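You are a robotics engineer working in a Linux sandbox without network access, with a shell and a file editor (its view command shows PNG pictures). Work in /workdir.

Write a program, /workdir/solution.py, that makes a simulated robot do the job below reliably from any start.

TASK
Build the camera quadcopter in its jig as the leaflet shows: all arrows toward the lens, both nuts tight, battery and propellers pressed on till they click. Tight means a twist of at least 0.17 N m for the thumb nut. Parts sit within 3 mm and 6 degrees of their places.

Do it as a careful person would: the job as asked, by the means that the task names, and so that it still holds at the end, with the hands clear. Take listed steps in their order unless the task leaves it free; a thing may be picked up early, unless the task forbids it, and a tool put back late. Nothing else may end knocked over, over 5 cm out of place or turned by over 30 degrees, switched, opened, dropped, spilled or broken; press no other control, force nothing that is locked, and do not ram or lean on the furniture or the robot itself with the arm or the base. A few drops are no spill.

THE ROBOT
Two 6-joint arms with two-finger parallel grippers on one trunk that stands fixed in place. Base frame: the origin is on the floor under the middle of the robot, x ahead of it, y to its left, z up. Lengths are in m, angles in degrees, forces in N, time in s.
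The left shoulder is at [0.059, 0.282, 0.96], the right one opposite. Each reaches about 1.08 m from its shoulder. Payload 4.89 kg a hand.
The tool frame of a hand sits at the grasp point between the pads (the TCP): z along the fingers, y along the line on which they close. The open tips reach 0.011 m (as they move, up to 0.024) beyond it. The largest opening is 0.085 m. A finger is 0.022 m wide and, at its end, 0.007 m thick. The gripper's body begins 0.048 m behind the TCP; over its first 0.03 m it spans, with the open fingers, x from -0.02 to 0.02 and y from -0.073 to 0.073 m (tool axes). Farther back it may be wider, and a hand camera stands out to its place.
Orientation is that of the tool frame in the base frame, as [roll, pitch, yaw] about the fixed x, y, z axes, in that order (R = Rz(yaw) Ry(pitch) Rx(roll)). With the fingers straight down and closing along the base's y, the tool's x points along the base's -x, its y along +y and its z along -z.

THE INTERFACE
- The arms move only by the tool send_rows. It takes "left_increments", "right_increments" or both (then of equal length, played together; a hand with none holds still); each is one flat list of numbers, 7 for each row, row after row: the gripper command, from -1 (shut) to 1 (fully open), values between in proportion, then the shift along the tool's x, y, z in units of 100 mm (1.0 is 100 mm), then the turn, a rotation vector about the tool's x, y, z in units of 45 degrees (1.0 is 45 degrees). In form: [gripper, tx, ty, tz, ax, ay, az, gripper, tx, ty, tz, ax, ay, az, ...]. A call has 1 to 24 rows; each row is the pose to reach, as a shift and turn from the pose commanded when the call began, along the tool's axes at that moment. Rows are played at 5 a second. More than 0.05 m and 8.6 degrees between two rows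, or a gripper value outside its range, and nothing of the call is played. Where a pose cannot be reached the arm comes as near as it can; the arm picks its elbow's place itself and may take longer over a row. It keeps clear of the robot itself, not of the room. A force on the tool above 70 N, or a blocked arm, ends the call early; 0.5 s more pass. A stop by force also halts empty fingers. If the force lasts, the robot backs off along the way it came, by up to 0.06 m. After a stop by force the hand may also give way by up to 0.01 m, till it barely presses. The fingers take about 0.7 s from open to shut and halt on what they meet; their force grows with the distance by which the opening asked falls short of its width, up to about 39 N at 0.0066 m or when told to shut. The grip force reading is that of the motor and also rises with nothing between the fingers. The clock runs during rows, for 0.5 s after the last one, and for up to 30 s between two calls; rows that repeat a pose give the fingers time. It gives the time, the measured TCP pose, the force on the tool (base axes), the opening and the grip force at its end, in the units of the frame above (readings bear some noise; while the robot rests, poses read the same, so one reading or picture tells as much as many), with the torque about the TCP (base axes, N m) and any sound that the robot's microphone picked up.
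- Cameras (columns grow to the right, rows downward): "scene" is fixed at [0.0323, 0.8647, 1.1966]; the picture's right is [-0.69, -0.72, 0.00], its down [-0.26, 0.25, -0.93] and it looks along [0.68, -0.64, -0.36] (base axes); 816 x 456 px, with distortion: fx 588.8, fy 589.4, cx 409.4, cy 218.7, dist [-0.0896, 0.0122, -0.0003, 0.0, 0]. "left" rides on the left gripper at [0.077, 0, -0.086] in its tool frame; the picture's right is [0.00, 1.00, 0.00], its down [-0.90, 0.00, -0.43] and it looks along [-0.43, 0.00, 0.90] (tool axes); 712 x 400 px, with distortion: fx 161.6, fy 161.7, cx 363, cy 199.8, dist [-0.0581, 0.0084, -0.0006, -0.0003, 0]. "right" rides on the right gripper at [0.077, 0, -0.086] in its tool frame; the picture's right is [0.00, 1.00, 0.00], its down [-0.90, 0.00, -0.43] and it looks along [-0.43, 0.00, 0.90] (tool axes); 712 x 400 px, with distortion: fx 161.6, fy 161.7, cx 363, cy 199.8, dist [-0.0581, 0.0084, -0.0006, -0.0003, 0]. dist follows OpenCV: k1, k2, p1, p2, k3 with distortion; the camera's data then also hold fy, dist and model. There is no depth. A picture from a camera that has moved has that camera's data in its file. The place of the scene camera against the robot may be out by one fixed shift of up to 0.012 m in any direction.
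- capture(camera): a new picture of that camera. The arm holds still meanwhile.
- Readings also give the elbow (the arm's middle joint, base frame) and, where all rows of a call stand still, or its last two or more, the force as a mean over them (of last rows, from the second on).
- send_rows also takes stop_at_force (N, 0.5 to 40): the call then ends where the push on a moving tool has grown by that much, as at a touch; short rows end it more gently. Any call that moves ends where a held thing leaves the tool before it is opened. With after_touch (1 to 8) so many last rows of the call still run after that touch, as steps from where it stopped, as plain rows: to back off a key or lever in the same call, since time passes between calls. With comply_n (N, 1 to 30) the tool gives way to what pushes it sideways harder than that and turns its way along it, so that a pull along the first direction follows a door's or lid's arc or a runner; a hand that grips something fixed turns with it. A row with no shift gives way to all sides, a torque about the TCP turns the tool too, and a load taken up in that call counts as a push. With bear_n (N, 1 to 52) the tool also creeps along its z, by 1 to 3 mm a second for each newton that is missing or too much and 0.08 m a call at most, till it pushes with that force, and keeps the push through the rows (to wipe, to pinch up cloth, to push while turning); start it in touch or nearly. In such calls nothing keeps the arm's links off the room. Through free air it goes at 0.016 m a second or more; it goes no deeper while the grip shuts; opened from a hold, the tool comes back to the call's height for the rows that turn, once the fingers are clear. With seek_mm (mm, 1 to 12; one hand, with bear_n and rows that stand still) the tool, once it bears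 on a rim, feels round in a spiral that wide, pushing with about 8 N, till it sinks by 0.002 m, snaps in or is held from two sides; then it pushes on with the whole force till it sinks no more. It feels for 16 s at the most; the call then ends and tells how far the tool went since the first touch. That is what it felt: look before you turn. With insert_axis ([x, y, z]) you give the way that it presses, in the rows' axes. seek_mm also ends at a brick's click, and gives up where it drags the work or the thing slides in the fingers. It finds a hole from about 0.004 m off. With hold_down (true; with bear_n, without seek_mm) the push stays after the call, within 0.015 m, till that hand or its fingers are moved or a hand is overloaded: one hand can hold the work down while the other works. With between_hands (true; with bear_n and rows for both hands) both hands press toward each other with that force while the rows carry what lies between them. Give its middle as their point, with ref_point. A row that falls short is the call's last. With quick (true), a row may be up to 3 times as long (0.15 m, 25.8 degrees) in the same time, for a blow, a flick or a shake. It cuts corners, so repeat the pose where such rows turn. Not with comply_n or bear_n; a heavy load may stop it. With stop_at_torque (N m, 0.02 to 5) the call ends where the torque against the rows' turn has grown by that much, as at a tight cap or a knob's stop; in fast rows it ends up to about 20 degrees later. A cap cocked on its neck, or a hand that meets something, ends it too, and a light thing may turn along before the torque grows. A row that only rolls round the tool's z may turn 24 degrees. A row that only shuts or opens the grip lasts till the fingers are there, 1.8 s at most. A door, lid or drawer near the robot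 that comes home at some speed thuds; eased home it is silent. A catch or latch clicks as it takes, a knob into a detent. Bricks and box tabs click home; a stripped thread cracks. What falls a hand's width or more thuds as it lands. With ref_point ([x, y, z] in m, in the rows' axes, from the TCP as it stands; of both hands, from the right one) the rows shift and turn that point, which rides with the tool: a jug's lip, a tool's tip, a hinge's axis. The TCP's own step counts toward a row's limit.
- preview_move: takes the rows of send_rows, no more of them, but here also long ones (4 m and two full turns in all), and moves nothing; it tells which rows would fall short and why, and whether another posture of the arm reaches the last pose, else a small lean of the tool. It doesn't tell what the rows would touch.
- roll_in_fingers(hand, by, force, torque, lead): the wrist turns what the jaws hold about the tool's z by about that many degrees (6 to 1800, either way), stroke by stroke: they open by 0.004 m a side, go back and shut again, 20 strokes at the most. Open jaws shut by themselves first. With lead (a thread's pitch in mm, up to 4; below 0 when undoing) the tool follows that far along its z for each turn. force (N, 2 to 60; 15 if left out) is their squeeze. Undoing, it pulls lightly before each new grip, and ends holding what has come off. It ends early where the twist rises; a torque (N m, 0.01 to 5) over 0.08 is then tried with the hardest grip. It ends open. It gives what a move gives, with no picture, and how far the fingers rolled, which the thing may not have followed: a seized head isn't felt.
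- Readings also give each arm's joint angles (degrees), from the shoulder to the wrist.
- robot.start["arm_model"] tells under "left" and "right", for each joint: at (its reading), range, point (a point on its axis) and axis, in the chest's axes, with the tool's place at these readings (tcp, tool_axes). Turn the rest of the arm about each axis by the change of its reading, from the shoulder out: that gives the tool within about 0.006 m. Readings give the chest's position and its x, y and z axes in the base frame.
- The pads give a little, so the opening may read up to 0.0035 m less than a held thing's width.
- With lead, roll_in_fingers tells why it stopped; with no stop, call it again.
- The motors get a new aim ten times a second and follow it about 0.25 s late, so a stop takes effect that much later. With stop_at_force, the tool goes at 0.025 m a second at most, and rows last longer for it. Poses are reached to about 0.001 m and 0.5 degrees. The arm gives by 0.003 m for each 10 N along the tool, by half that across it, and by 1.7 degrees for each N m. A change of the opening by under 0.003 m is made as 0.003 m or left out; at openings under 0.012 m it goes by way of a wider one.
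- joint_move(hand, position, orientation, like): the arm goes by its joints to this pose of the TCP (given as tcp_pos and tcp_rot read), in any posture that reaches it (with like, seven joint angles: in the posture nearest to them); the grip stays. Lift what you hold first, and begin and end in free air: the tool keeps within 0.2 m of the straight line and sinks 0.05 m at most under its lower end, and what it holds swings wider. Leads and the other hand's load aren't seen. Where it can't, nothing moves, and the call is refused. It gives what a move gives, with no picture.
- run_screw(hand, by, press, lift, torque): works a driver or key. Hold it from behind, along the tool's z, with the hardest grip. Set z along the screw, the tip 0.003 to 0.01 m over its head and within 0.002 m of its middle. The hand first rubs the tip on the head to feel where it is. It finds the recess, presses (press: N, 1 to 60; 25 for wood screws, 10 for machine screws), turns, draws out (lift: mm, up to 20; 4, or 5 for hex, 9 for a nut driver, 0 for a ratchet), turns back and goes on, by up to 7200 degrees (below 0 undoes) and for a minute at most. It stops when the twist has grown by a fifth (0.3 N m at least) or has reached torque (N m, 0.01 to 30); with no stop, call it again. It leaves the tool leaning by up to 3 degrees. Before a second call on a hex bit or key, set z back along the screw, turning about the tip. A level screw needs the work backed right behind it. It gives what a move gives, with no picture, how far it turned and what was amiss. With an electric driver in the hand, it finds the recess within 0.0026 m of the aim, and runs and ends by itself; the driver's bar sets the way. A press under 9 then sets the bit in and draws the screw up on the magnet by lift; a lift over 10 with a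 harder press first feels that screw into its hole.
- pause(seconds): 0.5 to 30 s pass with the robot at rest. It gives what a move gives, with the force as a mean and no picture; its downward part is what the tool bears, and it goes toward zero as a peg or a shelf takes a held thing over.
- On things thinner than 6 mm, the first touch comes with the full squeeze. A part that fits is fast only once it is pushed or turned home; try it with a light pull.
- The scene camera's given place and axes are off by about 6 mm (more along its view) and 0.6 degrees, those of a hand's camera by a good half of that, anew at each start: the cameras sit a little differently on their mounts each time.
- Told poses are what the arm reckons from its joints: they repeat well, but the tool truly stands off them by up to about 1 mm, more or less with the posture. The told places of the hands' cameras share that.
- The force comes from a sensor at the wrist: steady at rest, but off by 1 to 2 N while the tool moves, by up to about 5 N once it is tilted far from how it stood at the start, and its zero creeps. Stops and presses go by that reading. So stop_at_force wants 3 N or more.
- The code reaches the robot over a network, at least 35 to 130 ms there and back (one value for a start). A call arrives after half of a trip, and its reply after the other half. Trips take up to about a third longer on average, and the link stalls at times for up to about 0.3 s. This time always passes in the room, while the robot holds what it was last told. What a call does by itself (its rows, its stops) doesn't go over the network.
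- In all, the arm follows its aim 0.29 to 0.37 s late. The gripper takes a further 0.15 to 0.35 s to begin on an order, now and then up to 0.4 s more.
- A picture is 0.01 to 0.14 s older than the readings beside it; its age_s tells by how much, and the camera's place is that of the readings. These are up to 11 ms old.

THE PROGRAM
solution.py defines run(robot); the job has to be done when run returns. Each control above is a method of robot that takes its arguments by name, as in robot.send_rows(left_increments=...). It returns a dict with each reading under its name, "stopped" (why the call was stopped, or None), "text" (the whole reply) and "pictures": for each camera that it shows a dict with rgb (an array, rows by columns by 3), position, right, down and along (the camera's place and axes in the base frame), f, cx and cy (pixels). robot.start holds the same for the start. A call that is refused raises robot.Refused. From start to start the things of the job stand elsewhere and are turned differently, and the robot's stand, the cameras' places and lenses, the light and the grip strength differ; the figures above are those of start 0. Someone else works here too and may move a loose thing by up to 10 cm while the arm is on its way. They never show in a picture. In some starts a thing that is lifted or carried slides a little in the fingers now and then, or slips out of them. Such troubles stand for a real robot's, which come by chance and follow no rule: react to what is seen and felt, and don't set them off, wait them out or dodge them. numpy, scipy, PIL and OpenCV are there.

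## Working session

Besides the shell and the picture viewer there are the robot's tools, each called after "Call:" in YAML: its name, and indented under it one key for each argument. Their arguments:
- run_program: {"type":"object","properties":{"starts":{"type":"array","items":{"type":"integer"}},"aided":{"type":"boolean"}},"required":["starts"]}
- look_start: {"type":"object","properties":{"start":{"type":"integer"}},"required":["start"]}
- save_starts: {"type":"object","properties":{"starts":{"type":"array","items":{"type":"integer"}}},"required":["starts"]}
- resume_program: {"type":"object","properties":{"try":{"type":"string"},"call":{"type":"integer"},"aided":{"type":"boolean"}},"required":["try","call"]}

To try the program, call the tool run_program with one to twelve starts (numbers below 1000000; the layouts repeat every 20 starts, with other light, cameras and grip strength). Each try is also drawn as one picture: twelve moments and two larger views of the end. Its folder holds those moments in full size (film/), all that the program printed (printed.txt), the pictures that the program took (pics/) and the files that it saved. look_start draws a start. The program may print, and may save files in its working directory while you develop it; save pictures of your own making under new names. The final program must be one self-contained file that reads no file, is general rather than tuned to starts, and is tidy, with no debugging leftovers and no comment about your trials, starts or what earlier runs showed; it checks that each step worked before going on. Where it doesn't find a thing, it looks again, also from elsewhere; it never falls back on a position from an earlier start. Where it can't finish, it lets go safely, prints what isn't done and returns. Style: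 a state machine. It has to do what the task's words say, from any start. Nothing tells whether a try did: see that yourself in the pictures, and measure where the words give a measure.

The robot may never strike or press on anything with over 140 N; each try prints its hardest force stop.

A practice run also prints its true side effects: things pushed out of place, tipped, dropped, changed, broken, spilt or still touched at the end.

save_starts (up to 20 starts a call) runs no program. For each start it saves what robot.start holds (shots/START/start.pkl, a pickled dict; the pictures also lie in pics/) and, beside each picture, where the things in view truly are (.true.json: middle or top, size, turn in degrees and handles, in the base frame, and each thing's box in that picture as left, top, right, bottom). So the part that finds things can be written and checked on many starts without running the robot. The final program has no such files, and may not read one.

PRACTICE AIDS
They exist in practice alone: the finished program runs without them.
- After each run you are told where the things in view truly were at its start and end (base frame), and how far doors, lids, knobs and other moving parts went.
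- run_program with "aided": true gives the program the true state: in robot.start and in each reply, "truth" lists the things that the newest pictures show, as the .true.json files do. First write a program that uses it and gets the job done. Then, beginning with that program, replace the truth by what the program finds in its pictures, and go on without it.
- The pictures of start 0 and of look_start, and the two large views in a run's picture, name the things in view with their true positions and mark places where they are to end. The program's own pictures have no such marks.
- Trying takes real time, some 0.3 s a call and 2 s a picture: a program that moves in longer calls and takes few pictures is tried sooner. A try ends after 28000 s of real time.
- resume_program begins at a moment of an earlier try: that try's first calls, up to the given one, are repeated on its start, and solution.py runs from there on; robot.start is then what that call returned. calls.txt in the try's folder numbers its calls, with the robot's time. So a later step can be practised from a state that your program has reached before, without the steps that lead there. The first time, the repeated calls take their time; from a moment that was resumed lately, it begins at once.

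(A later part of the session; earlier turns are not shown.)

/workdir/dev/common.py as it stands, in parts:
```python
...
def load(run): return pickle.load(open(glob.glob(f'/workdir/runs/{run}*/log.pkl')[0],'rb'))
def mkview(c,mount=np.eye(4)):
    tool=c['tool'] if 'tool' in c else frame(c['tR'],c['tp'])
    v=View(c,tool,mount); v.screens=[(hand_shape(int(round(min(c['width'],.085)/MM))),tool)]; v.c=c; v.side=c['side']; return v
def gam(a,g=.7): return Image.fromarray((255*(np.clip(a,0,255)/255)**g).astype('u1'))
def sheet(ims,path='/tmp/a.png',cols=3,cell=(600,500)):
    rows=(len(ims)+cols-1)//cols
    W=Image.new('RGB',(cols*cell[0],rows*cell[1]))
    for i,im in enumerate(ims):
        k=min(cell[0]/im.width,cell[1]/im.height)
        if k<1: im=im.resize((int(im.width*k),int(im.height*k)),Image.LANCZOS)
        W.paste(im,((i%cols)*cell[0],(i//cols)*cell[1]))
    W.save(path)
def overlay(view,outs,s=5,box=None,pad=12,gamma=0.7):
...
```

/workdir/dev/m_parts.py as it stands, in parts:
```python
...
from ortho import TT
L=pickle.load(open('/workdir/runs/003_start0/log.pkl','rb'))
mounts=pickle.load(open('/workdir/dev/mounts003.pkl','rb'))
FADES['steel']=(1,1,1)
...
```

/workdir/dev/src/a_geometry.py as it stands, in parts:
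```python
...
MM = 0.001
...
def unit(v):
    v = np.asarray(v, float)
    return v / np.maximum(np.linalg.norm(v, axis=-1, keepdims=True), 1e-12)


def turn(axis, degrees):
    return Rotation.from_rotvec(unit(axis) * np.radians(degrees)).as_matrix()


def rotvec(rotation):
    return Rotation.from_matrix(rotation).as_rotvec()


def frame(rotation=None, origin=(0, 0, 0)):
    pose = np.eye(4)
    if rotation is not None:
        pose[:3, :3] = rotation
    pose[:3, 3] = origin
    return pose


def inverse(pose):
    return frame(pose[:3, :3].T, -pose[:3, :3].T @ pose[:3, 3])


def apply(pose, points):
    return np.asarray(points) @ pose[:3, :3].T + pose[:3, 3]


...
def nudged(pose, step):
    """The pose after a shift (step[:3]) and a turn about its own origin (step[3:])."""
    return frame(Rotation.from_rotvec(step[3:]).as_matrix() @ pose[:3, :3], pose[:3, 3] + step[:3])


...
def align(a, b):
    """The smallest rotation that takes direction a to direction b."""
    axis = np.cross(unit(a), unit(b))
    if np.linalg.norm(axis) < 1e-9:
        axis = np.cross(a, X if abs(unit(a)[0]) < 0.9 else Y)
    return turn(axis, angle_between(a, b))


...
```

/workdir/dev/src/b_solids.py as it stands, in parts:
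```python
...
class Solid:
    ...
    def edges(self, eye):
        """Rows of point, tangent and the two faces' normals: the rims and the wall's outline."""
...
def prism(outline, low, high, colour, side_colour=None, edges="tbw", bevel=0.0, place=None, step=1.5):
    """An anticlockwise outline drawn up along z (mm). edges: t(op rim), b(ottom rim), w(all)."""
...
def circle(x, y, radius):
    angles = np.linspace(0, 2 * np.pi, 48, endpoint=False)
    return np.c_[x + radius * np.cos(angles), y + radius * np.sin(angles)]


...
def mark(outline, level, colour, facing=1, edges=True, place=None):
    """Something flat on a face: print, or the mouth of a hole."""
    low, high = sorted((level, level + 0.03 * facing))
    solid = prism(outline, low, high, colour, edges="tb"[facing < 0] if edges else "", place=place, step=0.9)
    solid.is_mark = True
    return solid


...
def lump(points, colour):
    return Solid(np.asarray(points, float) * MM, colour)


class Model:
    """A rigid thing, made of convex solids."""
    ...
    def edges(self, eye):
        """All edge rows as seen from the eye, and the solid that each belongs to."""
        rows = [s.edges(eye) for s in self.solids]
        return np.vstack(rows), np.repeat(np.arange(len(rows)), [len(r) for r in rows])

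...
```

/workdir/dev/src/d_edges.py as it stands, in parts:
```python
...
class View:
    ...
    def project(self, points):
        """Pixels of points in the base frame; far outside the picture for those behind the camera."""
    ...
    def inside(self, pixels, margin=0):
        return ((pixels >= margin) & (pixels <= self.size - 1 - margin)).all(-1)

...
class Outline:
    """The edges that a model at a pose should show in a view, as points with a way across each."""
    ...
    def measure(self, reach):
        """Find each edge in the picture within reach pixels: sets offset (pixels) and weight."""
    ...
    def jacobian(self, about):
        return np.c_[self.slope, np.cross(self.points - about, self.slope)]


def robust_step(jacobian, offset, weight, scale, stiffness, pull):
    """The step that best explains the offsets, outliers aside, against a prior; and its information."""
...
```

Call:
run_program:
  starts: [52,53,54,55,56,57,58,59]

```text
start 52: the program ran to its end; ended at 78 s after 63 calls; force stops 0; side effects: none; picture: runs/006_start52/film.png
truly, at the start (base frame, m): motor arm middle [0.627, 0.157, 0.762], turned -30.0 degrees; motor arm middle [0.582, 0.255, 0.762], turned -23.0 degrees; motor arm middle [0.935, 0.33, 0.762], turned 68.0 degrees; motor arm middle [0.616, 0.341, 0.762], turned 163.0 degrees; clamp plate middle [0.713, -0.161, 0.762], turned -93.0 degrees; speed controller middle [0.634, -0.469, 0.744], turned 174.0 degrees; flight controller middle [0.554, -0.473, 0.744], turned -58.0 degrees; flight camera middle [0.745, -0.362, 0.751], turned 36.0 degrees; spacer sleeve middle [0.558, -0.14, 0.753], turned -24.0 degrees; spacer sleeve middle [0.817, -0.42, 0.753], turned 49.0 degrees; top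 deck middle [0.777, -0.255, 0.758], turned -95.0 degrees; green propeller middle [0.738, 0.399, 0.747], turned 65.0 degrees; orange propeller middle [0.767, 0.131, 0.746], turned 12.0 degrees; green propeller middle [0.566, 0.464, 0.746], turned -107.0 degrees; orange propeller middle [0.788, 0.245, 0.754], turned -140.0 degrees; thumb nut middle [0.866, -0.325, 0.747], turned 180.0 degrees
truly, at the end (base frame, m): motor arm middle [0.627, 0.157, 0.762], turned -30.0 degrees; motor arm middle [0.582, 0.255, 0.762], turned -23.0 degrees; motor arm middle [0.935, 0.33, 0.762], turned 68.0 degrees; motor arm middle [0.616, 0.341, 0.762], turned 163.0 degrees; clamp plate middle [0.713, -0.161, 0.762], turned -93.0 degrees; flight camera middle [0.745, -0.362, 0.751], turned 36.0 degrees; spacer sleeve middle [0.558, -0.14, 0.753], turned -24.0 degrees; spacer sleeve middle [0.817, -0.42, 0.753], turned 49.0 degrees; top deck middle [0.777, -0.255, 0.758], turned -95.0 degrees; green propeller middle [0.738, 0.399, 0.747], turned 65.0 degrees; orange propeller middle [0.767, 0.131, 0.746], turned 12.0 degrees; green propeller middle [0.566, 0.464, 0.746], turned -107.0 degrees; orange propeller middle [0.788, 0.245, 0.754], turned -140.0 degrees; thumb nut middle [0.866, -0.325, 0.747], turned 180.0 degrees; thumb nut middle [0.623, -0.244, 0.755], turned -79.0 degrees; yellow battery middle [0.649, -0.352, 0.751], turned 103.0 degrees
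left [7.2888e+02 1.4000e-01 7.3944e+02] -179.91 [-0.64  0.83  1.38 -0.06  0.05 -0.11] 0.59
right [7.2993e+02 1.7000e-01 7.4092e+02] -179.93 [ 1.85 -3.31 -6.36 -0.09 -0.05 -0.17] 0.63
real 83 cpu 4

start 53: the program ran to its end; ended at 79 s after 64 calls; force stops 0; side effects: none; picture: runs/006_start53/film.png
truly, at the start (base frame, m): motor arm middle [0.574, 0.159, 0.762], turned -51.0 degrees; motor arm middle [0.606, 0.012, 0.762], turned 96.0 degrees; motor arm middle [0.586, 0.247, 0.762], turned -2.0 degrees; motor arm middle [0.597, 0.329, 0.762], turned 6.0 degrees; clamp plate middle [0.789, -0.215, 0.763], turned 123.0 degrees; speed controller middle [0.892, -0.446, 0.744], turned 1.0 degrees; flight controller middle [0.724, -0.494, 0.744], turned 17.0 degrees; flight camera middle [0.614, -0.184, 0.751], turned -21.0 degrees; spacer sleeve middle [0.815, -0.45, 0.753], turned -4.0 degrees; spacer sleeve middle [0.643, -0.482, 0.753], turned 129.0 degrees; top deck middle [0.811, -0.34, 0.758], turned -71.0 degrees; green propeller middle [0.853, 0.032, 0.746], turned 68.0 degrees; orange propeller middle [0.774, 0.366, 0.746], turned -173.0 degrees; green propeller middle [0.592, 0.431, 0.746], turned 42.0 degrees; orange propeller middle [0.837, 0.195, 0.754], turned 139.0 degrees; thumb nut middle [0.668, -0.424, 0.747], turned -76.0 degrees
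truly, at the end (base frame, m): motor arm middle [0.574, 0.159, 0.762], turned -51.0 degrees; motor arm middle [0.586, 0.247, 0.762], turned -2.0 degrees; motor arm middle [0.597, 0.329, 0.762], turned 6.0 degrees; clamp plate middle [0.789, -0.215, 0.763], turned 123.0 degrees; speed controller middle [0.892, -0.446, 0.744], turned 1.0 degrees; spacer sleeve middle [0.815, -0.45, 0.753], turned -4.0 degrees; top deck middle [0.811, -0.34, 0.758], turned -71.0 degrees; green propeller middle [0.853, 0.032, 0.746], turned 68.0 degrees; orange propeller middle [0.774, 0.366, 0.746], turned -173.0 degrees; green propeller middle [0.592, 0.431, 0.746], turned 42.0 degrees; orange propeller middle [0.837, 0.195, 0.754], turned 139.0 degrees; plate rest middle [0.795, -0.296, 0.746], turned -71.0 degrees
left [729.61 -50.12 739.8 ] -179.97 [-0.3   1.66  1.05 -0.03 -0.09 -0.04] 0.58
right [729.98 -49.31 740.54] 179.88 [ 4.45  4.21  0.2  -0.09 -0.36  0.14] 0.58
real 92 cpu 4

start 54: the program ran to its end; ended at 82 s after 66 calls; force stops 0; side effects: none; picture: runs/006_start54/film.png
truly, at the start (base frame, m): motor arm middle [0.686, 0.114, 0.762], turned 15.0 degrees; motor arm middle [0.642, 0.227, 0.762], turned -178.0 degrees; motor arm middle [0.92, 0.479, 0.762], turned -117.0 degrees; motor arm middle [0.633, 0.338, 0.762], turned -30.0 degrees; clamp plate middle [0.822, -0.126, 0.762], turned 73.0 degrees; speed controller middle [0.636, -0.395, 0.744], turned -121.0 degrees; flight controller middle [0.786, -0.376, 0.744], turned -144.0 degrees; flight camera middle [0.641, 0.044, 0.751], turned 82.0 degrees; spacer sleeve middle [0.623, -0.135, 0.753], turned 117.0 degrees; spacer sleeve middle [0.596, -0.082, 0.753], turned 112.0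 degrees; top deck middle [0.851, -0.274, 0.758], turned -88.0 degrees; green propeller middle [0.846, 0.128, 0.746], turned 16.0 degrees; orange propeller middle [0.575, 0.137, 0.746], turned -117.0 degrees; green propeller middle [0.758, 0.3, 0.746], turned 107.0 degrees; orange propeller middle [0.986, 0.32, 0.746], turned -161.0 degrees; thumb nut middle [0.695, -0.353, 0.747], turned 70.0 degrees
truly, at the end (base frame, m): motor arm middle [0.686, 0.114, 0.762], turned 15.0 degrees; motor arm middle [0.642, 0.227, 0.762], turned -178.0 degrees; motor arm middle [0.92, 0.479, 0.762], turned -117.0 degrees; motor arm middle [0.633, 0.338, 0.762], turned -30.0 degrees; clamp plate middle [0.822, -0.126, 0.762], turned 73.0 degrees; speed controller middle [0.636, -0.395, 0.744], turned -121.0 degrees; flight controller middle [0.786, -0.376, 0.744], turned -144.0 degrees; flight camera middle [0.641, 0.044, 0.751], turned 82.0 degrees; spacer sleeve middle [0.623, -0.135, 0.753], turned 117.0 degrees; spacer sleeve middle [0.596, -0.082, 0.753], turned 112.0 degrees; top deck middle [0.851, -0.274, 0.758], turned -88.0 degrees; green propeller middle [0.846, 0.128, 0.746], turned 16.0 degrees; orange propeller middle [0.575, 0.137, 0.746], turned -117.0 degrees; green propeller middle [0.758, 0.3, 0.746], turned 107.0 degrees; orange propeller middle [0.986, 0.32, 0.746], turned -161.0 degrees; thumb nut middle [0.695, -0.353, 0.747], turned 70.0 degrees
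right [ 7.7985e+02 -3.0000e-02  7.4015e+02] 179.92 [-3.82  0.62  4.68 -0.69 -0.01 -0.05] 0.56
left [7.7971e+02 2.0000e-02 7.3932e+02] 179.87 [-2.23 -0.05 -1.82 -0.26 -0.15  0.21] 0.57
real 85 cpu 5

start 55: the program ran to its end; ended at 78 s after 63 calls; force stops 0; side effects: none; picture: runs/006_start55/film.png
truly, at the start (base frame, m): motor arm middle [0.499, 0.227, 0.762], turned 20.0 degrees; motor arm middle [0.695, 0.491, 0.762], turned 16.0 degrees; motor arm middle [0.541, 0.301, 0.762], turned -9.0 degrees; motor arm middle [0.51, 0.418, 0.762], turned -25.0 degrees; clamp plate middle [0.714, -0.31, 0.76], turned -100.0 degrees; speed controller middle [0.743, -0.295, 0.744], turned -94.0 degrees; flight controller middle [0.529, -0.353, 0.744], turned -17.0 degrees; flight camera middle [0.585, -0.07, 0.751], turned -148.0 degrees; spacer sleeve middle [0.586, -0.409, 0.753], turned 95.0 degrees; spacer sleeve middle [0.759, -0.408, 0.753], turned 29.0 degrees; top deck middle [0.704, -0.201, 0.758], turned -98.0 degrees; green propeller middle [0.701, 0.183, 0.754], turned 134.0 degrees; orange propeller middle [0.847, 0.38, 0.746], turned 106.0 degrees; green propeller middle [0.693, 0.355, 0.755], turned -26.0 degrees; orange propeller middle [0.568, 0.166, 0.747], turned 7.0 degrees; thumb nut middle [0.648, -0.026, 0.753], turned -130.0 degrees
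truly, at the end (base frame, m): motor arm middle [0.499, 0.227, 0.762], turned 20.0 degrees; motor arm middle [0.695, 0.491, 0.762], turned 16.0 degrees; motor arm middle [0.541, 0.301, 0.762], turned -9.0 degrees; motor arm middle [0.51, 0.418, 0.762], turned -25.0 degrees; clamp plate middle [0.714, -0.31, 0.76], turned -100.0 degrees; speed controller middle [0.743, -0.295, 0.744], turned -94.0 degrees; flight controller middle [0.529, -0.353, 0.744], turned -17.0 degrees; flight camera middle [0.585, -0.07, 0.751], turned -148.0 degrees; spacer sleeve middle [0.586, -0.409, 0.753], turned 95.0 degrees; spacer sleeve middle [0.759, -0.408, 0.753], turned 29.0 degrees; top deck middle [0.704, -0.201, 0.758], turned -98.0 degrees; green propeller middle [0.701, 0.183, 0.754], turned 134.0 degrees; orange propeller middle [0.847, 0.38, 0.746], turned 106.0 degrees; green propeller middle [0.693, 0.355, 0.755], turned -26.0 degrees; orange propeller middle [0.568, 0.166, 0.747], turned 7.0 degrees; thumb nut middle [0.648, -0.026, 0.753], turned -130.0 degrees
right [630.62  50.3  740.22] -179.96 [ 2.16  4.26 -7.26  0.17  0.31  0.16] 0.61
left [628.78  49.23 739.45] 179.93 [ 1.78 -1.37 -6.51  0.02 -0.03  0.27] 0.61
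real 92 cpu 5

start 56: the program ran to its end; ended at 77 s after 63 calls; force stops 0; side effects: none; picture: runs/006_start56/film.png
truly, at the start (base frame, m): motor arm middle [0.588, 0.084, 0.762], turned 76.0 degrees; motor arm middle [0.917, 0.247, 0.762], turned -179.0 degrees; motor arm middle [0.648, 0.364, 0.762], turned -90.0 degrees; motor arm middle [0.571, 0.296, 0.762], turned 74.0 degrees; clamp plate middle [0.845, -0.03, 0.757], turned -172.0 degrees; speed controller middle [0.839, -0.474, 0.744], turned -104.0 degrees; flight controller middle [0.721, -0.409, 0.744], turned 46.0 degrees; flight camera middle [0.59, -0.35, 0.751], turned -8.0 degrees; spacer sleeve middle [0.561, -0.081, 0.753], turned 138.0 degrees; spacer sleeve middle [0.926, -0.386, 0.753], turned 138.0 degrees; top deck middle [0.763, -0.282, 0.758], turned -114.0 degrees; green propeller middle [0.744, 0.088, 0.752], turned -137.0 degrees; orange propeller middle [0.721, 0.264, 0.754], turned -125.0 degrees; green propeller middle [0.904, 0.363, 0.746], turned -162.0 degrees; orange propeller middle [0.697, -0.106, 0.752], turned 112.0 degrees; thumb nut middle [0.585, -0.479, 0.747], turned 152.0 degrees
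truly, at the end (base frame, m): motor arm middle [0.588, 0.084, 0.762], turned 76.0 degrees; motor arm middle [0.917, 0.247, 0.762], turned -179.0 degrees; motor arm middle [0.648, 0.364, 0.762], turned -90.0 degrees; motor arm middle [0.571, 0.296, 0.762], turned 74.0 degrees; clamp plate middle [0.845, -0.03, 0.757], turned -172.0 degrees; speed controller middle [0.839, -0.474, 0.744], turned -104.0 degrees; flight controller middle [0.721, -0.409, 0.744], turned 46.0 degrees; flight camera middle [0.59, -0.35, 0.751], turned -8.0 degrees; spacer sleeve middle [0.561, -0.081, 0.753], turned 138.0 degrees; spacer sleeve middle [0.926, -0.386, 0.753], turned 138.0 degrees; top deck middle [0.763, -0.282, 0.758], turned -114.0 degrees; green propeller middle [0.744, 0.088, 0.752], turned -137.0 degrees; orange propeller middle [0.721, 0.264, 0.754], turned -125.0 degrees; green propeller middle [0.904, 0.363, 0.746], turned -162.0 degrees; orange propeller middle [0.697, -0.106, 0.752], turned 112.0 degrees; thumb nut middle [0.585, -0.479, 0.747], turned 152.0 degrees
left [ 7.2945e+02 -6.0000e-01  7.3998e+02] -179.8 [ 3.43  3.79 10.07 -0.06  0.26 -0.11] 0.52
right [ 7.2991e+02 -1.5000e-01  7.3974e+02] 179.89 [-0.72  1.82  3.63 -0.07 -0.26  0.13] 0.53
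real 82 cpu 4

start 57: the program ran to its end; ended at 86 s after 65 calls; force stops 0; side effects: none; picture: runs/006_start57/film.png
truly, at the start (base frame, m): motor arm middle [0.471, 0.116, 0.762], turned 1.0 degrees; motor arm middle [0.828, 0.483, 0.762], turned 162.0 degrees; motor arm middle [0.497, 0.416, 0.762], turned 89.0 degrees; motor arm middle [0.477, 0.565, 0.762], turned -25.0 degrees; clamp plate middle [0.753, 0.039, 0.756], turned 14.0 degrees; speed controller middle [0.522, -0.364, 0.744], turned -16.0 degrees; flight controller middle [0.624, -0.228, 0.744], turned 23.0 degrees; flight camera middle [0.614, -0.346, 0.751], turned 93.0 degrees; spacer sleeve middle [0.799, -0.157, 0.753], turned -174.0 degrees; spacer sleeve middle [0.775, -0.083, 0.753], turned -5.0 degrees; top deck middle [0.666, -0.152, 0.758], turned -93.0 degrees; green propeller middle [0.661, 0.422, 0.754], turned 153.0 degrees; orange propeller middle [0.768, 0.36, 0.746], turned -87.0 degrees; green propeller middle [0.552, 0.254, 0.746], turned 46.0 degrees; orange propeller middle [0.68, 0.209, 0.748], turned 37.0 degrees; thumb nut middle [0.664, -0.366, 0.747], turned -57.0 degrees
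truly, at the end (base frame, m): motor arm middle [0.471, 0.116, 0.762], turned 1.0 degrees; motor arm middle [0.828, 0.483, 0.762], turned 162.0 degrees; motor arm middle [0.497, 0.416, 0.762], turned 89.0 degrees; clamp plate middle [0.753, 0.039, 0.756], turned 14.0 degrees; speed controller middle [0.522, -0.364, 0.744], turned -16.0 degrees; flight controller middle [0.624, -0.228, 0.744], turned 23.0 degrees; flight camera middle [0.614, -0.346, 0.751], turned 93.0 degrees; spacer sleeve middle [0.799, -0.157, 0.753], turned -174.0 degrees; spacer sleeve middle [0.775, -0.083, 0.753], turned -5.0 degrees; top deck middle [0.666, -0.152, 0.758], turned -93.0 degrees; green propeller middle [0.661, 0.422, 0.754], turned 153.0 degrees; orange propeller middle [0.768, 0.36, 0.746], turned -87.0 degrees; green propeller middle [0.552, 0.254, 0.746], turned 46.0 degrees; orange propeller middle [0.68, 0.209, 0.748], turned 37.0 degrees; thumb nut middle [0.664, -0.366, 0.747], turned -57.0 degrees; thumb nut middle [0.662, 0.033, 0.753], turned -109.0 degrees
right [630.09  99.87 739.62] 179.95 [ 6.87  0.86  0.59 -0.23 -0.25 -0.  ] 0.59
left [630.24  99.94 739.38] 179.73 [-0.13  2.43 -4.05 -0.06 -0.1   0.21] 0.57
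real 96 cpu 5

start 58: the program ran to its end; ended at 77 s after 62 calls; force stops 0; side effects: none; picture: runs/006_start58/film.png
truly, at the start (base frame, m): motor arm middle [0.787, 0.301, 0.762], turned -83.0 degrees; motor arm middle [1.061, 0.349, 0.762], turned -68.0 degrees; motor arm middle [0.68, 0.239, 0.762], turned 70.0 degrees; motor arm middle [0.734, 0.4, 0.762], turned -3.0 degrees; clamp plate middle [0.908, -0.402, 0.757], turned 92.0 degrees; speed controller middle [0.999, -0.378, 0.744], turned -17.0 degrees; flight controller middle [0.785, -0.357, 0.744], turned -65.0 degrees; flight camera middle [0.713, -0.06, 0.751], turned 67.0 degrees; spacer sleeve middle [0.641, -0.002, 0.753], turned -2.0 degrees; spacer sleeve middle [0.729, -0.31, 0.753], turned 175.0 degrees; top deck middle [0.867, -0.219, 0.758], turned -105.0 degrees; green propeller middle [0.763, 0.459, 0.746], turned -177.0 degrees; orange propeller middle [0.938, 0.539, 0.746], turned -33.0 degrees; green propeller middle [0.977, 0.094, 0.746], turned 120.0 degrees; orange propeller middle [0.979, 0.259, 0.746], turned 108.0 degrees; thumb nut middle [0.659, 0.146, 0.747], turned 94.0 degrees
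truly, at the end (base frame, m): motor arm middle [0.787, 0.301, 0.762], turned -83.0 degrees; motor arm middle [1.061, 0.349, 0.762], turned -68.0 degrees; motor arm middle [0.68, 0.239, 0.762], turned 70.0 degrees; motor arm middle [0.734, 0.4, 0.762], turned -3.0 degrees; clamp plate middle [0.908, -0.402, 0.757], turned 92.0 degrees; speed controller middle [0.999, -0.378, 0.744], turned -17.0 degrees; flight controller middle [0.785, -0.357, 0.744], turned -65.0 degrees; flight camera middle [0.713, -0.06, 0.751], turned 67.0 degrees; spacer sleeve middle [0.729, -0.31, 0.753], turned 175.0 degrees; top deck middle [0.867, -0.219, 0.758], turned -105.0 degrees; green propeller middle [0.763, 0.459, 0.746], turned -177.0 degrees; orange propeller middle [0.938, 0.539, 0.746], turned -33.0 degrees; orange propeller middle [0.979, 0.259, 0.746], turned 108.0 degrees; thumb nut middle [0.908, -0.3, 0.747], turned 95.0 degrees; yellow battery middle [0.708, -0.404, 0.751], turned 51.0 degrees; propeller board middle [0.89, 0.32, 0.747], turned -90.0 degrees
right [829.88  49.72 740.9 ] -179.99 [ 2.23 -4.92 -1.68  0.01 -0.15 -0.2 ] 0.6
left [829.61  50.23 739.98] 179.96 [-0.95 -1.64 -1.48 -0.04  0.03  0.3 ] 0.61
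real 90 cpu 4

start 59: the program ran to its end; ended at 81 s after 63 calls; force stops 0; side effects: none; picture: runs/006_start59/film.png
truly, at the start (base frame, m): motor arm middle [0.67, 0.212, 0.762], turned -106.0 degrees; motor arm middle [0.741, 0.329, 0.762], turned 1.0 degrees; motor arm middle [0.705, 0.395, 0.762], turned 15.0 degrees; motor arm middle [0.728, 0.502, 0.762], turned -108.0 degrees; clamp plate middle [0.859, -0.331, 0.752], turned 124.0 degrees; speed controller middle [0.676, -0.305, 0.744], turned -37.0 degrees; flight controller middle [0.706, 0.01, 0.744], turned 82.0 degrees; flight camera middle [0.658, 0.065, 0.751], turned -93.0 degrees; spacer sleeve middle [0.804, 0.001, 0.759], turned 139.0 degrees; spacer sleeve middle [0.636, -0.043, 0.753], turned -177.0 degrees; top deck middle [0.907, -0.177, 0.758], turned -66.0 degrees; green propeller middle [0.952, 0.269, 0.746], turned 101.0 degrees; orange propeller middle [0.879, 0.57, 0.746], turned -51.0 degrees; green propeller middle [0.853, 0.434, 0.754], turned 86.0 degrees; orange propeller middle [0.833, 0.209, 0.748], turned 41.0 degrees; thumb nut middle [0.632, -0.146, 0.747], turned 79.0 degrees
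truly, at the end (base frame, m): motor arm middle [0.67, 0.212, 0.762], turned -106.0 degrees; motor arm middle [0.741, 0.329, 0.762], turned 1.0 degrees; motor arm middle [0.705, 0.395, 0.762], turned 15.0 degrees; motor arm middle [0.728, 0.502, 0.762], turned -108.0 degrees; clamp plate middle [0.859, -0.331, 0.752], turned 124.0 degrees; speed controller middle [0.676, -0.305, 0.744], turned -37.0 degrees; flight controller middle [0.706, 0.01, 0.744], turned 82.0 degrees; spacer sleeve middle [0.804, 0.001, 0.759], turned 139.0 degrees; spacer sleeve middle [0.636, -0.043, 0.753], turned -177.0 degrees; top deck middle [0.907, -0.177, 0.758], turned -66.0 degrees; green propeller middle [0.952, 0.269, 0.746], turned 101.0 degrees; orange propeller middle [0.879, 0.57, 0.746], turned -51.0 degrees; green propeller middle [0.853, 0.434, 0.754], turned 86.0 degrees; orange propeller middle [0.833, 0.209, 0.748], turned 41.0 degrees; thumb nut middle [0.632, -0.146, 0.747], turned 79.0 degrees; thumb nut middle [0.65, -0.08, 0.747], turned -179.0 degrees
right [830.23  99.82 740.11] 179.98 [ 0.52 -0.06  2.37 -0.24 -0.28 -0.46] 0.57
left [829.68 100.27 739.95] 179.99 [-0.67 -6.28  5.51  0.1  -0.12 -0.13] 0.58
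real 86 cpu 5
```

```bash
cd /workdir
cat >> dev/common.py <<'EOF'
def survey(run,tags=('calib','survey')):
    d=glob.glob(f'/workdir/runs/{run}*/')[0]; info=pickle.load(open(d+'info.pkl','rb'))
    V=[mkview(c,info[c['side']][1]) for c in load(run) if c['tag'][0] in tags]
    return V,info['left'][0]
def truth(layout):
    out=[]
    for f in glob.glob(f'/workdir/shots/{layout%20}/pics/*.true.json'):
        for t in json.load(open(f))['things']:
            if not any(t['name']==u['name'] and t['centre']==u['centre'] for u in out): out.append(t)
    return out
def orth(v,T,xr,yr,z,s):
    xs=np.arange(xr[0],xr[1],1/s); ys=np.arange(yr[1],yr[0],-1/s)
    P=apply(T,np.stack([*np.meshgrid(xs,ys),np.full((len(ys),len(xs)),z)],-1)*MM)
    return cv2.remap(v.rgb,v.project(P).astype('f4'),None,cv2.INTER_CUBIC),P
def ticks(im,xr,yr,s,step):
    d=ImageDraw.Draw(im)
    for x in range(int(np.ceil(xr[0]/step))*step,int(xr[1]),step):
        d.text(((x-xr[0])*s+2,0),str(x),fill='yellow')
        for y in range(int(np.ceil(yr[0]/step))*step,int(yr[1]),step):
            u,v=(x-xr[0])*s,(yr[1]-y)*s
            d.line([u-2,v,u+2,v],fill='cyan');d.line([u,v-2,u,v+2],fill='cyan')
    for y in range(int(np.ceil(yr[0]/step))*step,int(yr[1]),step): d.text((0,(yr[1]-y)*s-10),str(y),fill='yellow')
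    return im
def mosaic(V,T,xr,yr,z,s):
    best=None
    for v in V:
        im,P=orth(v,T,xr,yr,z,s); px=v.project(P)
        d=np.linalg.norm((P-v.eye)[...,:2],axis=-1)+10*(~v.inside(px,2)|(px[...,1]>215))
        if best is None: best,out=d,im
        else: m=d<best; best[m]=d[m]; out[m]=im[m]
    return out
EOF
cat > /tmp/t.py <<'EOF'
import sys; sys.path[:0]=['/workdir/dev']
from common import *
ims=[]
for s in (52,55):
    V,J=survey(f'006_start{s}'); T=J@frame(turn(Z,90)); xr,yr=(-620,620),(-260,340)
    ims.append(ticks(gam(mosaic(V,T,xr,yr,0,1.3),.8),xr,yr,1.3,50))
sheet(ims,cols=1,cell=(1612,780))
EOF
python3 /tmp/t.py
```

```text
(no output)
```

View /tmp/a.png

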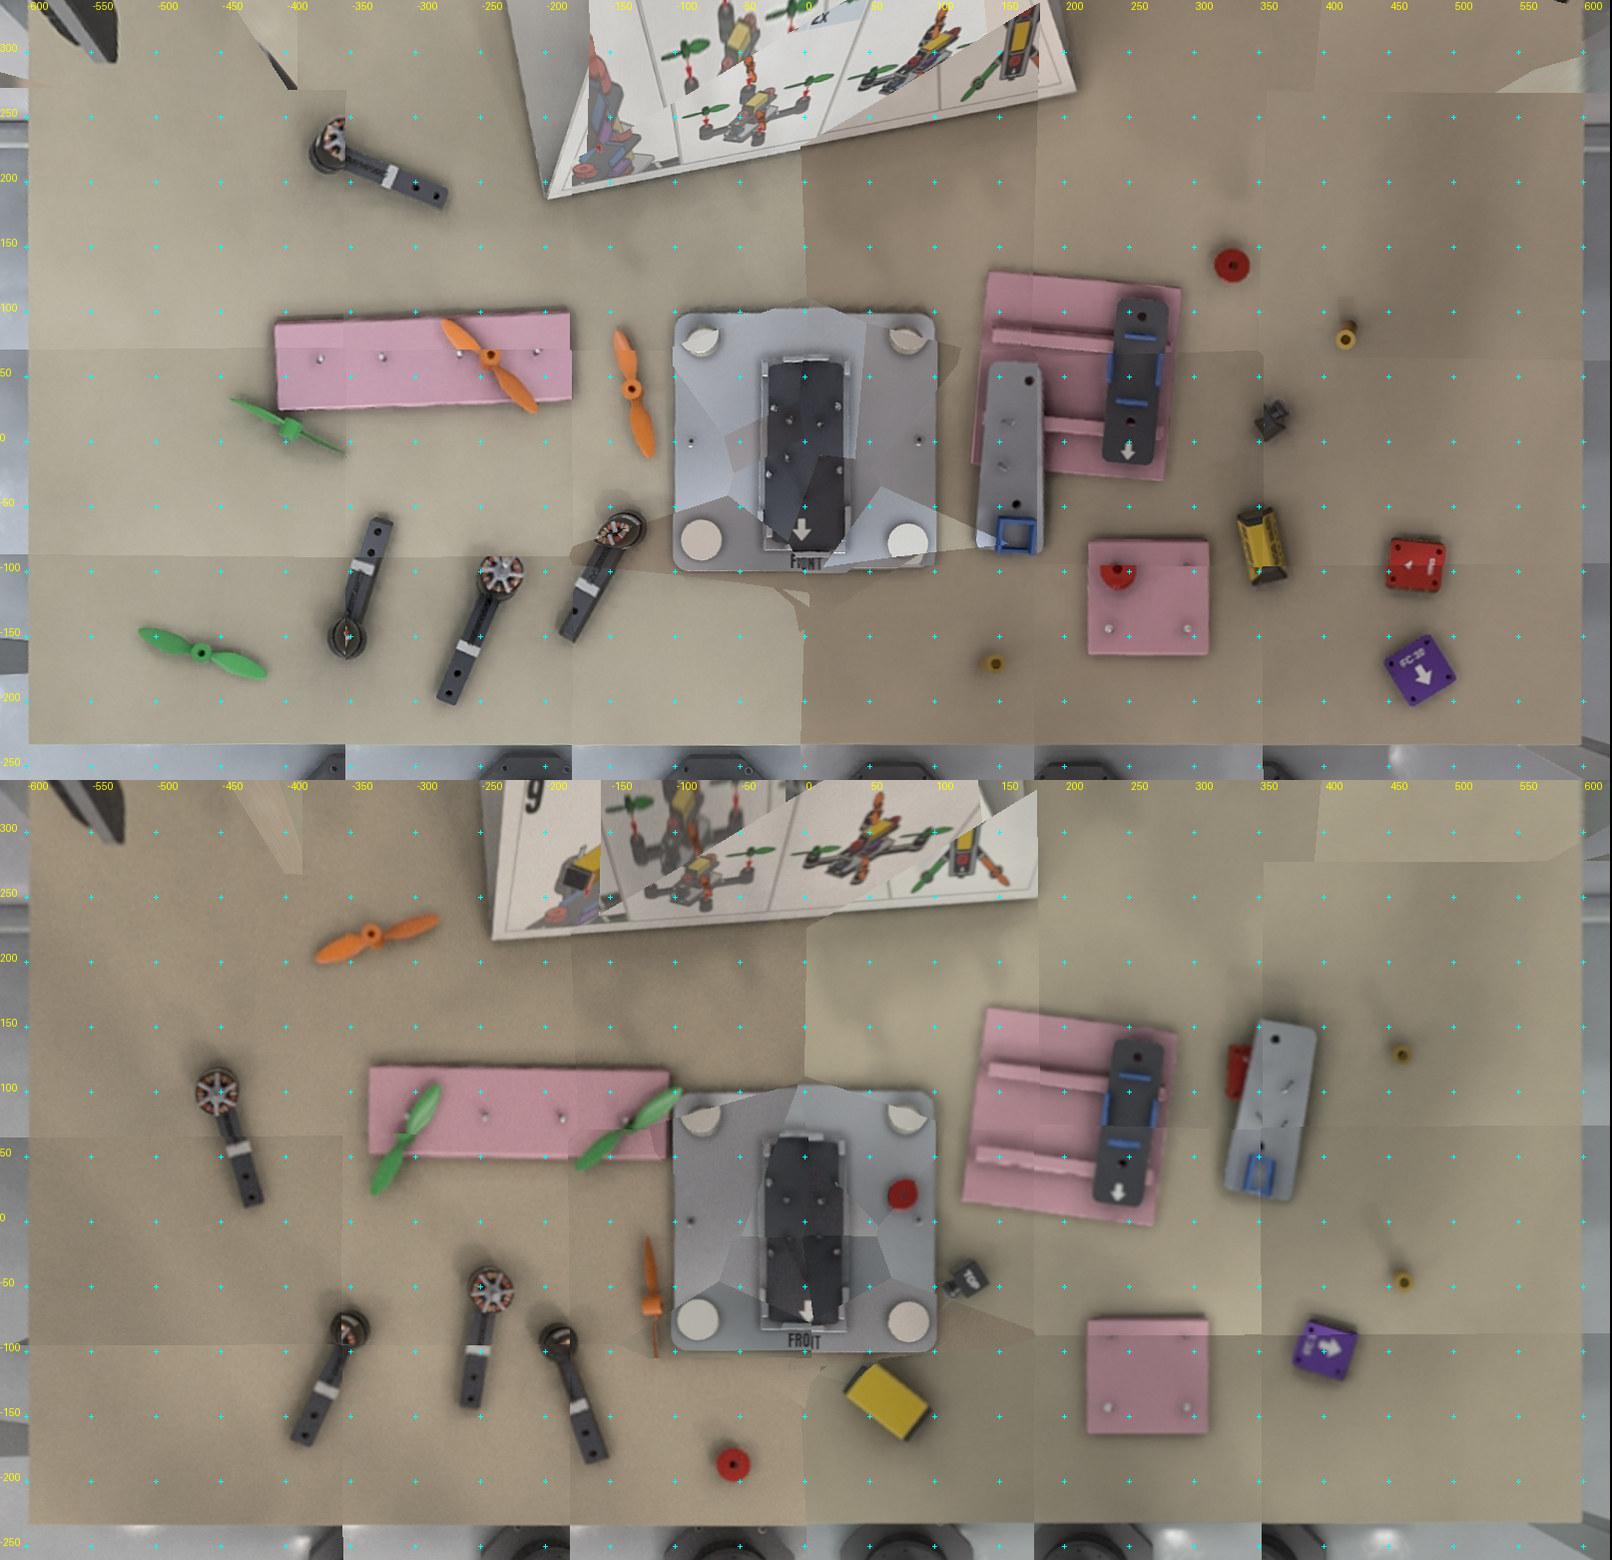

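```bash
cd /workdir; cat > dev/shape.py <<'EOF'
from common import *
from c_models import *
import inspect
def defaults(f): return {k:v.default for k,v in inspect.signature(f).parameters.items()}
def fitshape(sets,par,free,reaches=(4,3,2,2,1.5,1.5),psig=2.0):
    """sets: dict(build,views,pose,z)"""
    par=dict(par); par0=dict(par)
    for reach in reaches:
        n=6*len(sets)+len(free); J=[];D=[];W=[]; cache={}
        for si,S in enumerate(sets):
            b=S['build']
            if b not in cache: cache[b]=b(**par),[b(**{**par,k:par[k]+.003}) for k in free]
            M,Mp=cache[b]; S['outs']=[]; T=S['pose']
            for v in S['views']:
                o=Outline(v,M,T).measure(reach); S['outs'].append(o)
                j=np.zeros((len(o.points),n)); j[:,6*si:6*si+6]=o.jacobian(T[:3,3])
                eye=apply(inverse(T),v.eye); r0=M.edges(eye)[0]; P0=r0[o.index,:3]
                for i,m in enumerate(Mp):
                    r1=m.edges(eye)[0]
                    if len(r1)!=len(r0): continue
                    dP=(r1[o.index,:3]-P0)/.003; dP[np.linalg.norm(dP,axis=1)>0.02]=0
                    j[:,n-len(free)+i]=((dP@T[:3,:3].T)*o.slope).sum(1)
                J.append(j);D.append(o.offset);W.append(o.weight)
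        J=np.vstack(J);D=np.concatenate(D);W=np.concatenate(W)
        st=np.r_[np.tile(1/np.array([.01,.01,.01,.1,.1,.1])**2,len(sets)),np.full(len(free),1/psig**2)]; pull=np.zeros(n)
        for si,S in enumerate(sets):
            if 'z' in S:
                st[6*si+2]=1/1e-4**2*3; pull[6*si+2]=S['z']-S['pose'][2,3]
                st[6*si+3:6*si+5]=1/1e-4**2; pull[6*si+3:6*si+5]=rotvec(align(S['pose'][:3,2],Z))[:2]
        step,H=robust_step(J,D,W,max(0.35,reach/4),np.diag(st),pull)
        for si,S in enumerate(sets): S['pose']=nudged(S['pose'],step[6*si:6*si+6])
        for i,k in enumerate(free): par[k]+=step[n-len(free)+i]
        res=D-J@step
    g=W>0.25
    print('n',g.sum(),'med',np.median(np.abs(res[g])).round(3),'in.5',(np.abs(res[g])<.5).mean().round(2),' '.join(f'{k}={par[k]:.2f}' for k in free))
    return par
def near(V,P,d=.2):
    return [v for v in V if np.linalg.norm((v.eye-P)[:2])<d and v.project(np.array(P)[None])[0,1]<205 and v.inside(v.project(np.array(P)[None]),15)[0]]
def TT(x,y,z,yaw): return frame(turn(Z,yaw),(x,y,z))
L3=pickle.load(open('/workdir/runs/003_start0/log.pkl','rb')); M3=pickle.load(open('/workdir/dev/mounts003.pkl','rb'))
def v3(idx): return [mkview(L3[i],M3[L3[i]['side']]) for i in idx]
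EOF
cat > /tmp/t.py <<'EOF'
import sys; sys.path[:0]=['/workdir/dev']
from shape import *
def blade(stations,colour):
    solids=[]
    for side in(-1,1):
        S=np.array([[(r*side,y*side,z) for y,z in ((y1,z1),(y2,z2))] for r,y1,z1,y2,z2 in stations])
        for a,b in zip(S,S[1:]):
            solid=lump([p+(0,0,dz) for p in (*a,*b) for dz in(-.3,.3)],colour)
            rows=[np.r_[(a[k]+(b[k]-a[k])*t)*MM,unit(b[k]-a[k]),np.zeros(6)] for k in(0,1) for t in(1/8,3/8,5/8,7/8)]
            solid.rims=np.array(rows); solids.append(solid)
    return solids
RS=[6.5,12,18,25,33,41,47]
def prop(colour,hand):
    def f(tip=50.5,zt=7,hr=7,hh=13,bore=2.65,**k):
        st=[(r,hand*k[f'a{i}'],k[f'u{i}'],-hand*k[f'b{i}'],k[f'v{i}']) for i,r in enumerate(RS)]+[(tip,hand*1,zt,-hand*1,zt)]
        return Model([prism(circle(0,0,hr),0,hh,colour,step=1),mark(circle(0,0,bore),hh,'hole')]+blade(st,colour))
    return f
par=dict(tip=50.5,zt=7,hr=7,hh=13,bore=2.65)
for i,c in enumerate([3,4.5,6.5,7,6.5,5,3]): par.update({f'a{i}':c,f'b{i}':c,f'u{i}':7.,f'v{i}':7.})
G,O=prop('green',1),prop('orange',-1)
sets=[dict(build=G,views=v3([22,23,24,25,26]),pose=TT(.697,.338,.74,8),z=.74),dict(build=O,views=v3([27,28,29,30,31]),pose=TT(.639,.378,.74,2),z=.74)]
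for s in (52,54,58):
    V,J=survey(f'006_start{s}')
    for t in truth(s):
        if 'propeller' in t['name'] and t['tilt']==0 and t['centre'][2]<.747:
            sets.append(dict(build=G if 'green' in t['name'] else O,views=near(V,t['centre']),pose=TT(*t['centre'][:2],.7398,t['yaw']),z=.7398))
fitshape(sets,par,[],(3,2))
par=fitshape(sets,par,list(par),(6,5,4,3,3,2,2,1.5,1.5))
sheet([overlay(o.view,[o],s) for o,s in [(sets[0]['outs'][1],5),(sets[0]['outs'][4],2),(sets[1]['outs'][2],5),(sets[1]['outs'][4],2)]],cols=2,cell=(700,400))
EOF
python3 /tmp/t.py
```

```text
n 6058 med 0.375 in.5 0.61 
n 6442 med 0.222 in.5 0.81 tip=51.65 zt=4.88 hr=6.95 hh=13.06 bore=2.41 a0=3.27 b0=2.63 u0=6.75 v0=3.25 a1=4.88 b1=3.85 u1=7.07 v1=3.19 a2=7.24 b2=5.84 u2=7.59 v2=2.82 a3=8.24 b3=6.93 u3=7.64 v3=2.53 a4=7.65 b4=6.54 u4=7.18 v4=3.04 a5=6.20 b5=5.39 u5=6.37 v5=3.71 a6=4.41 b6=4.10 u6=5.91 v6=4.28
```

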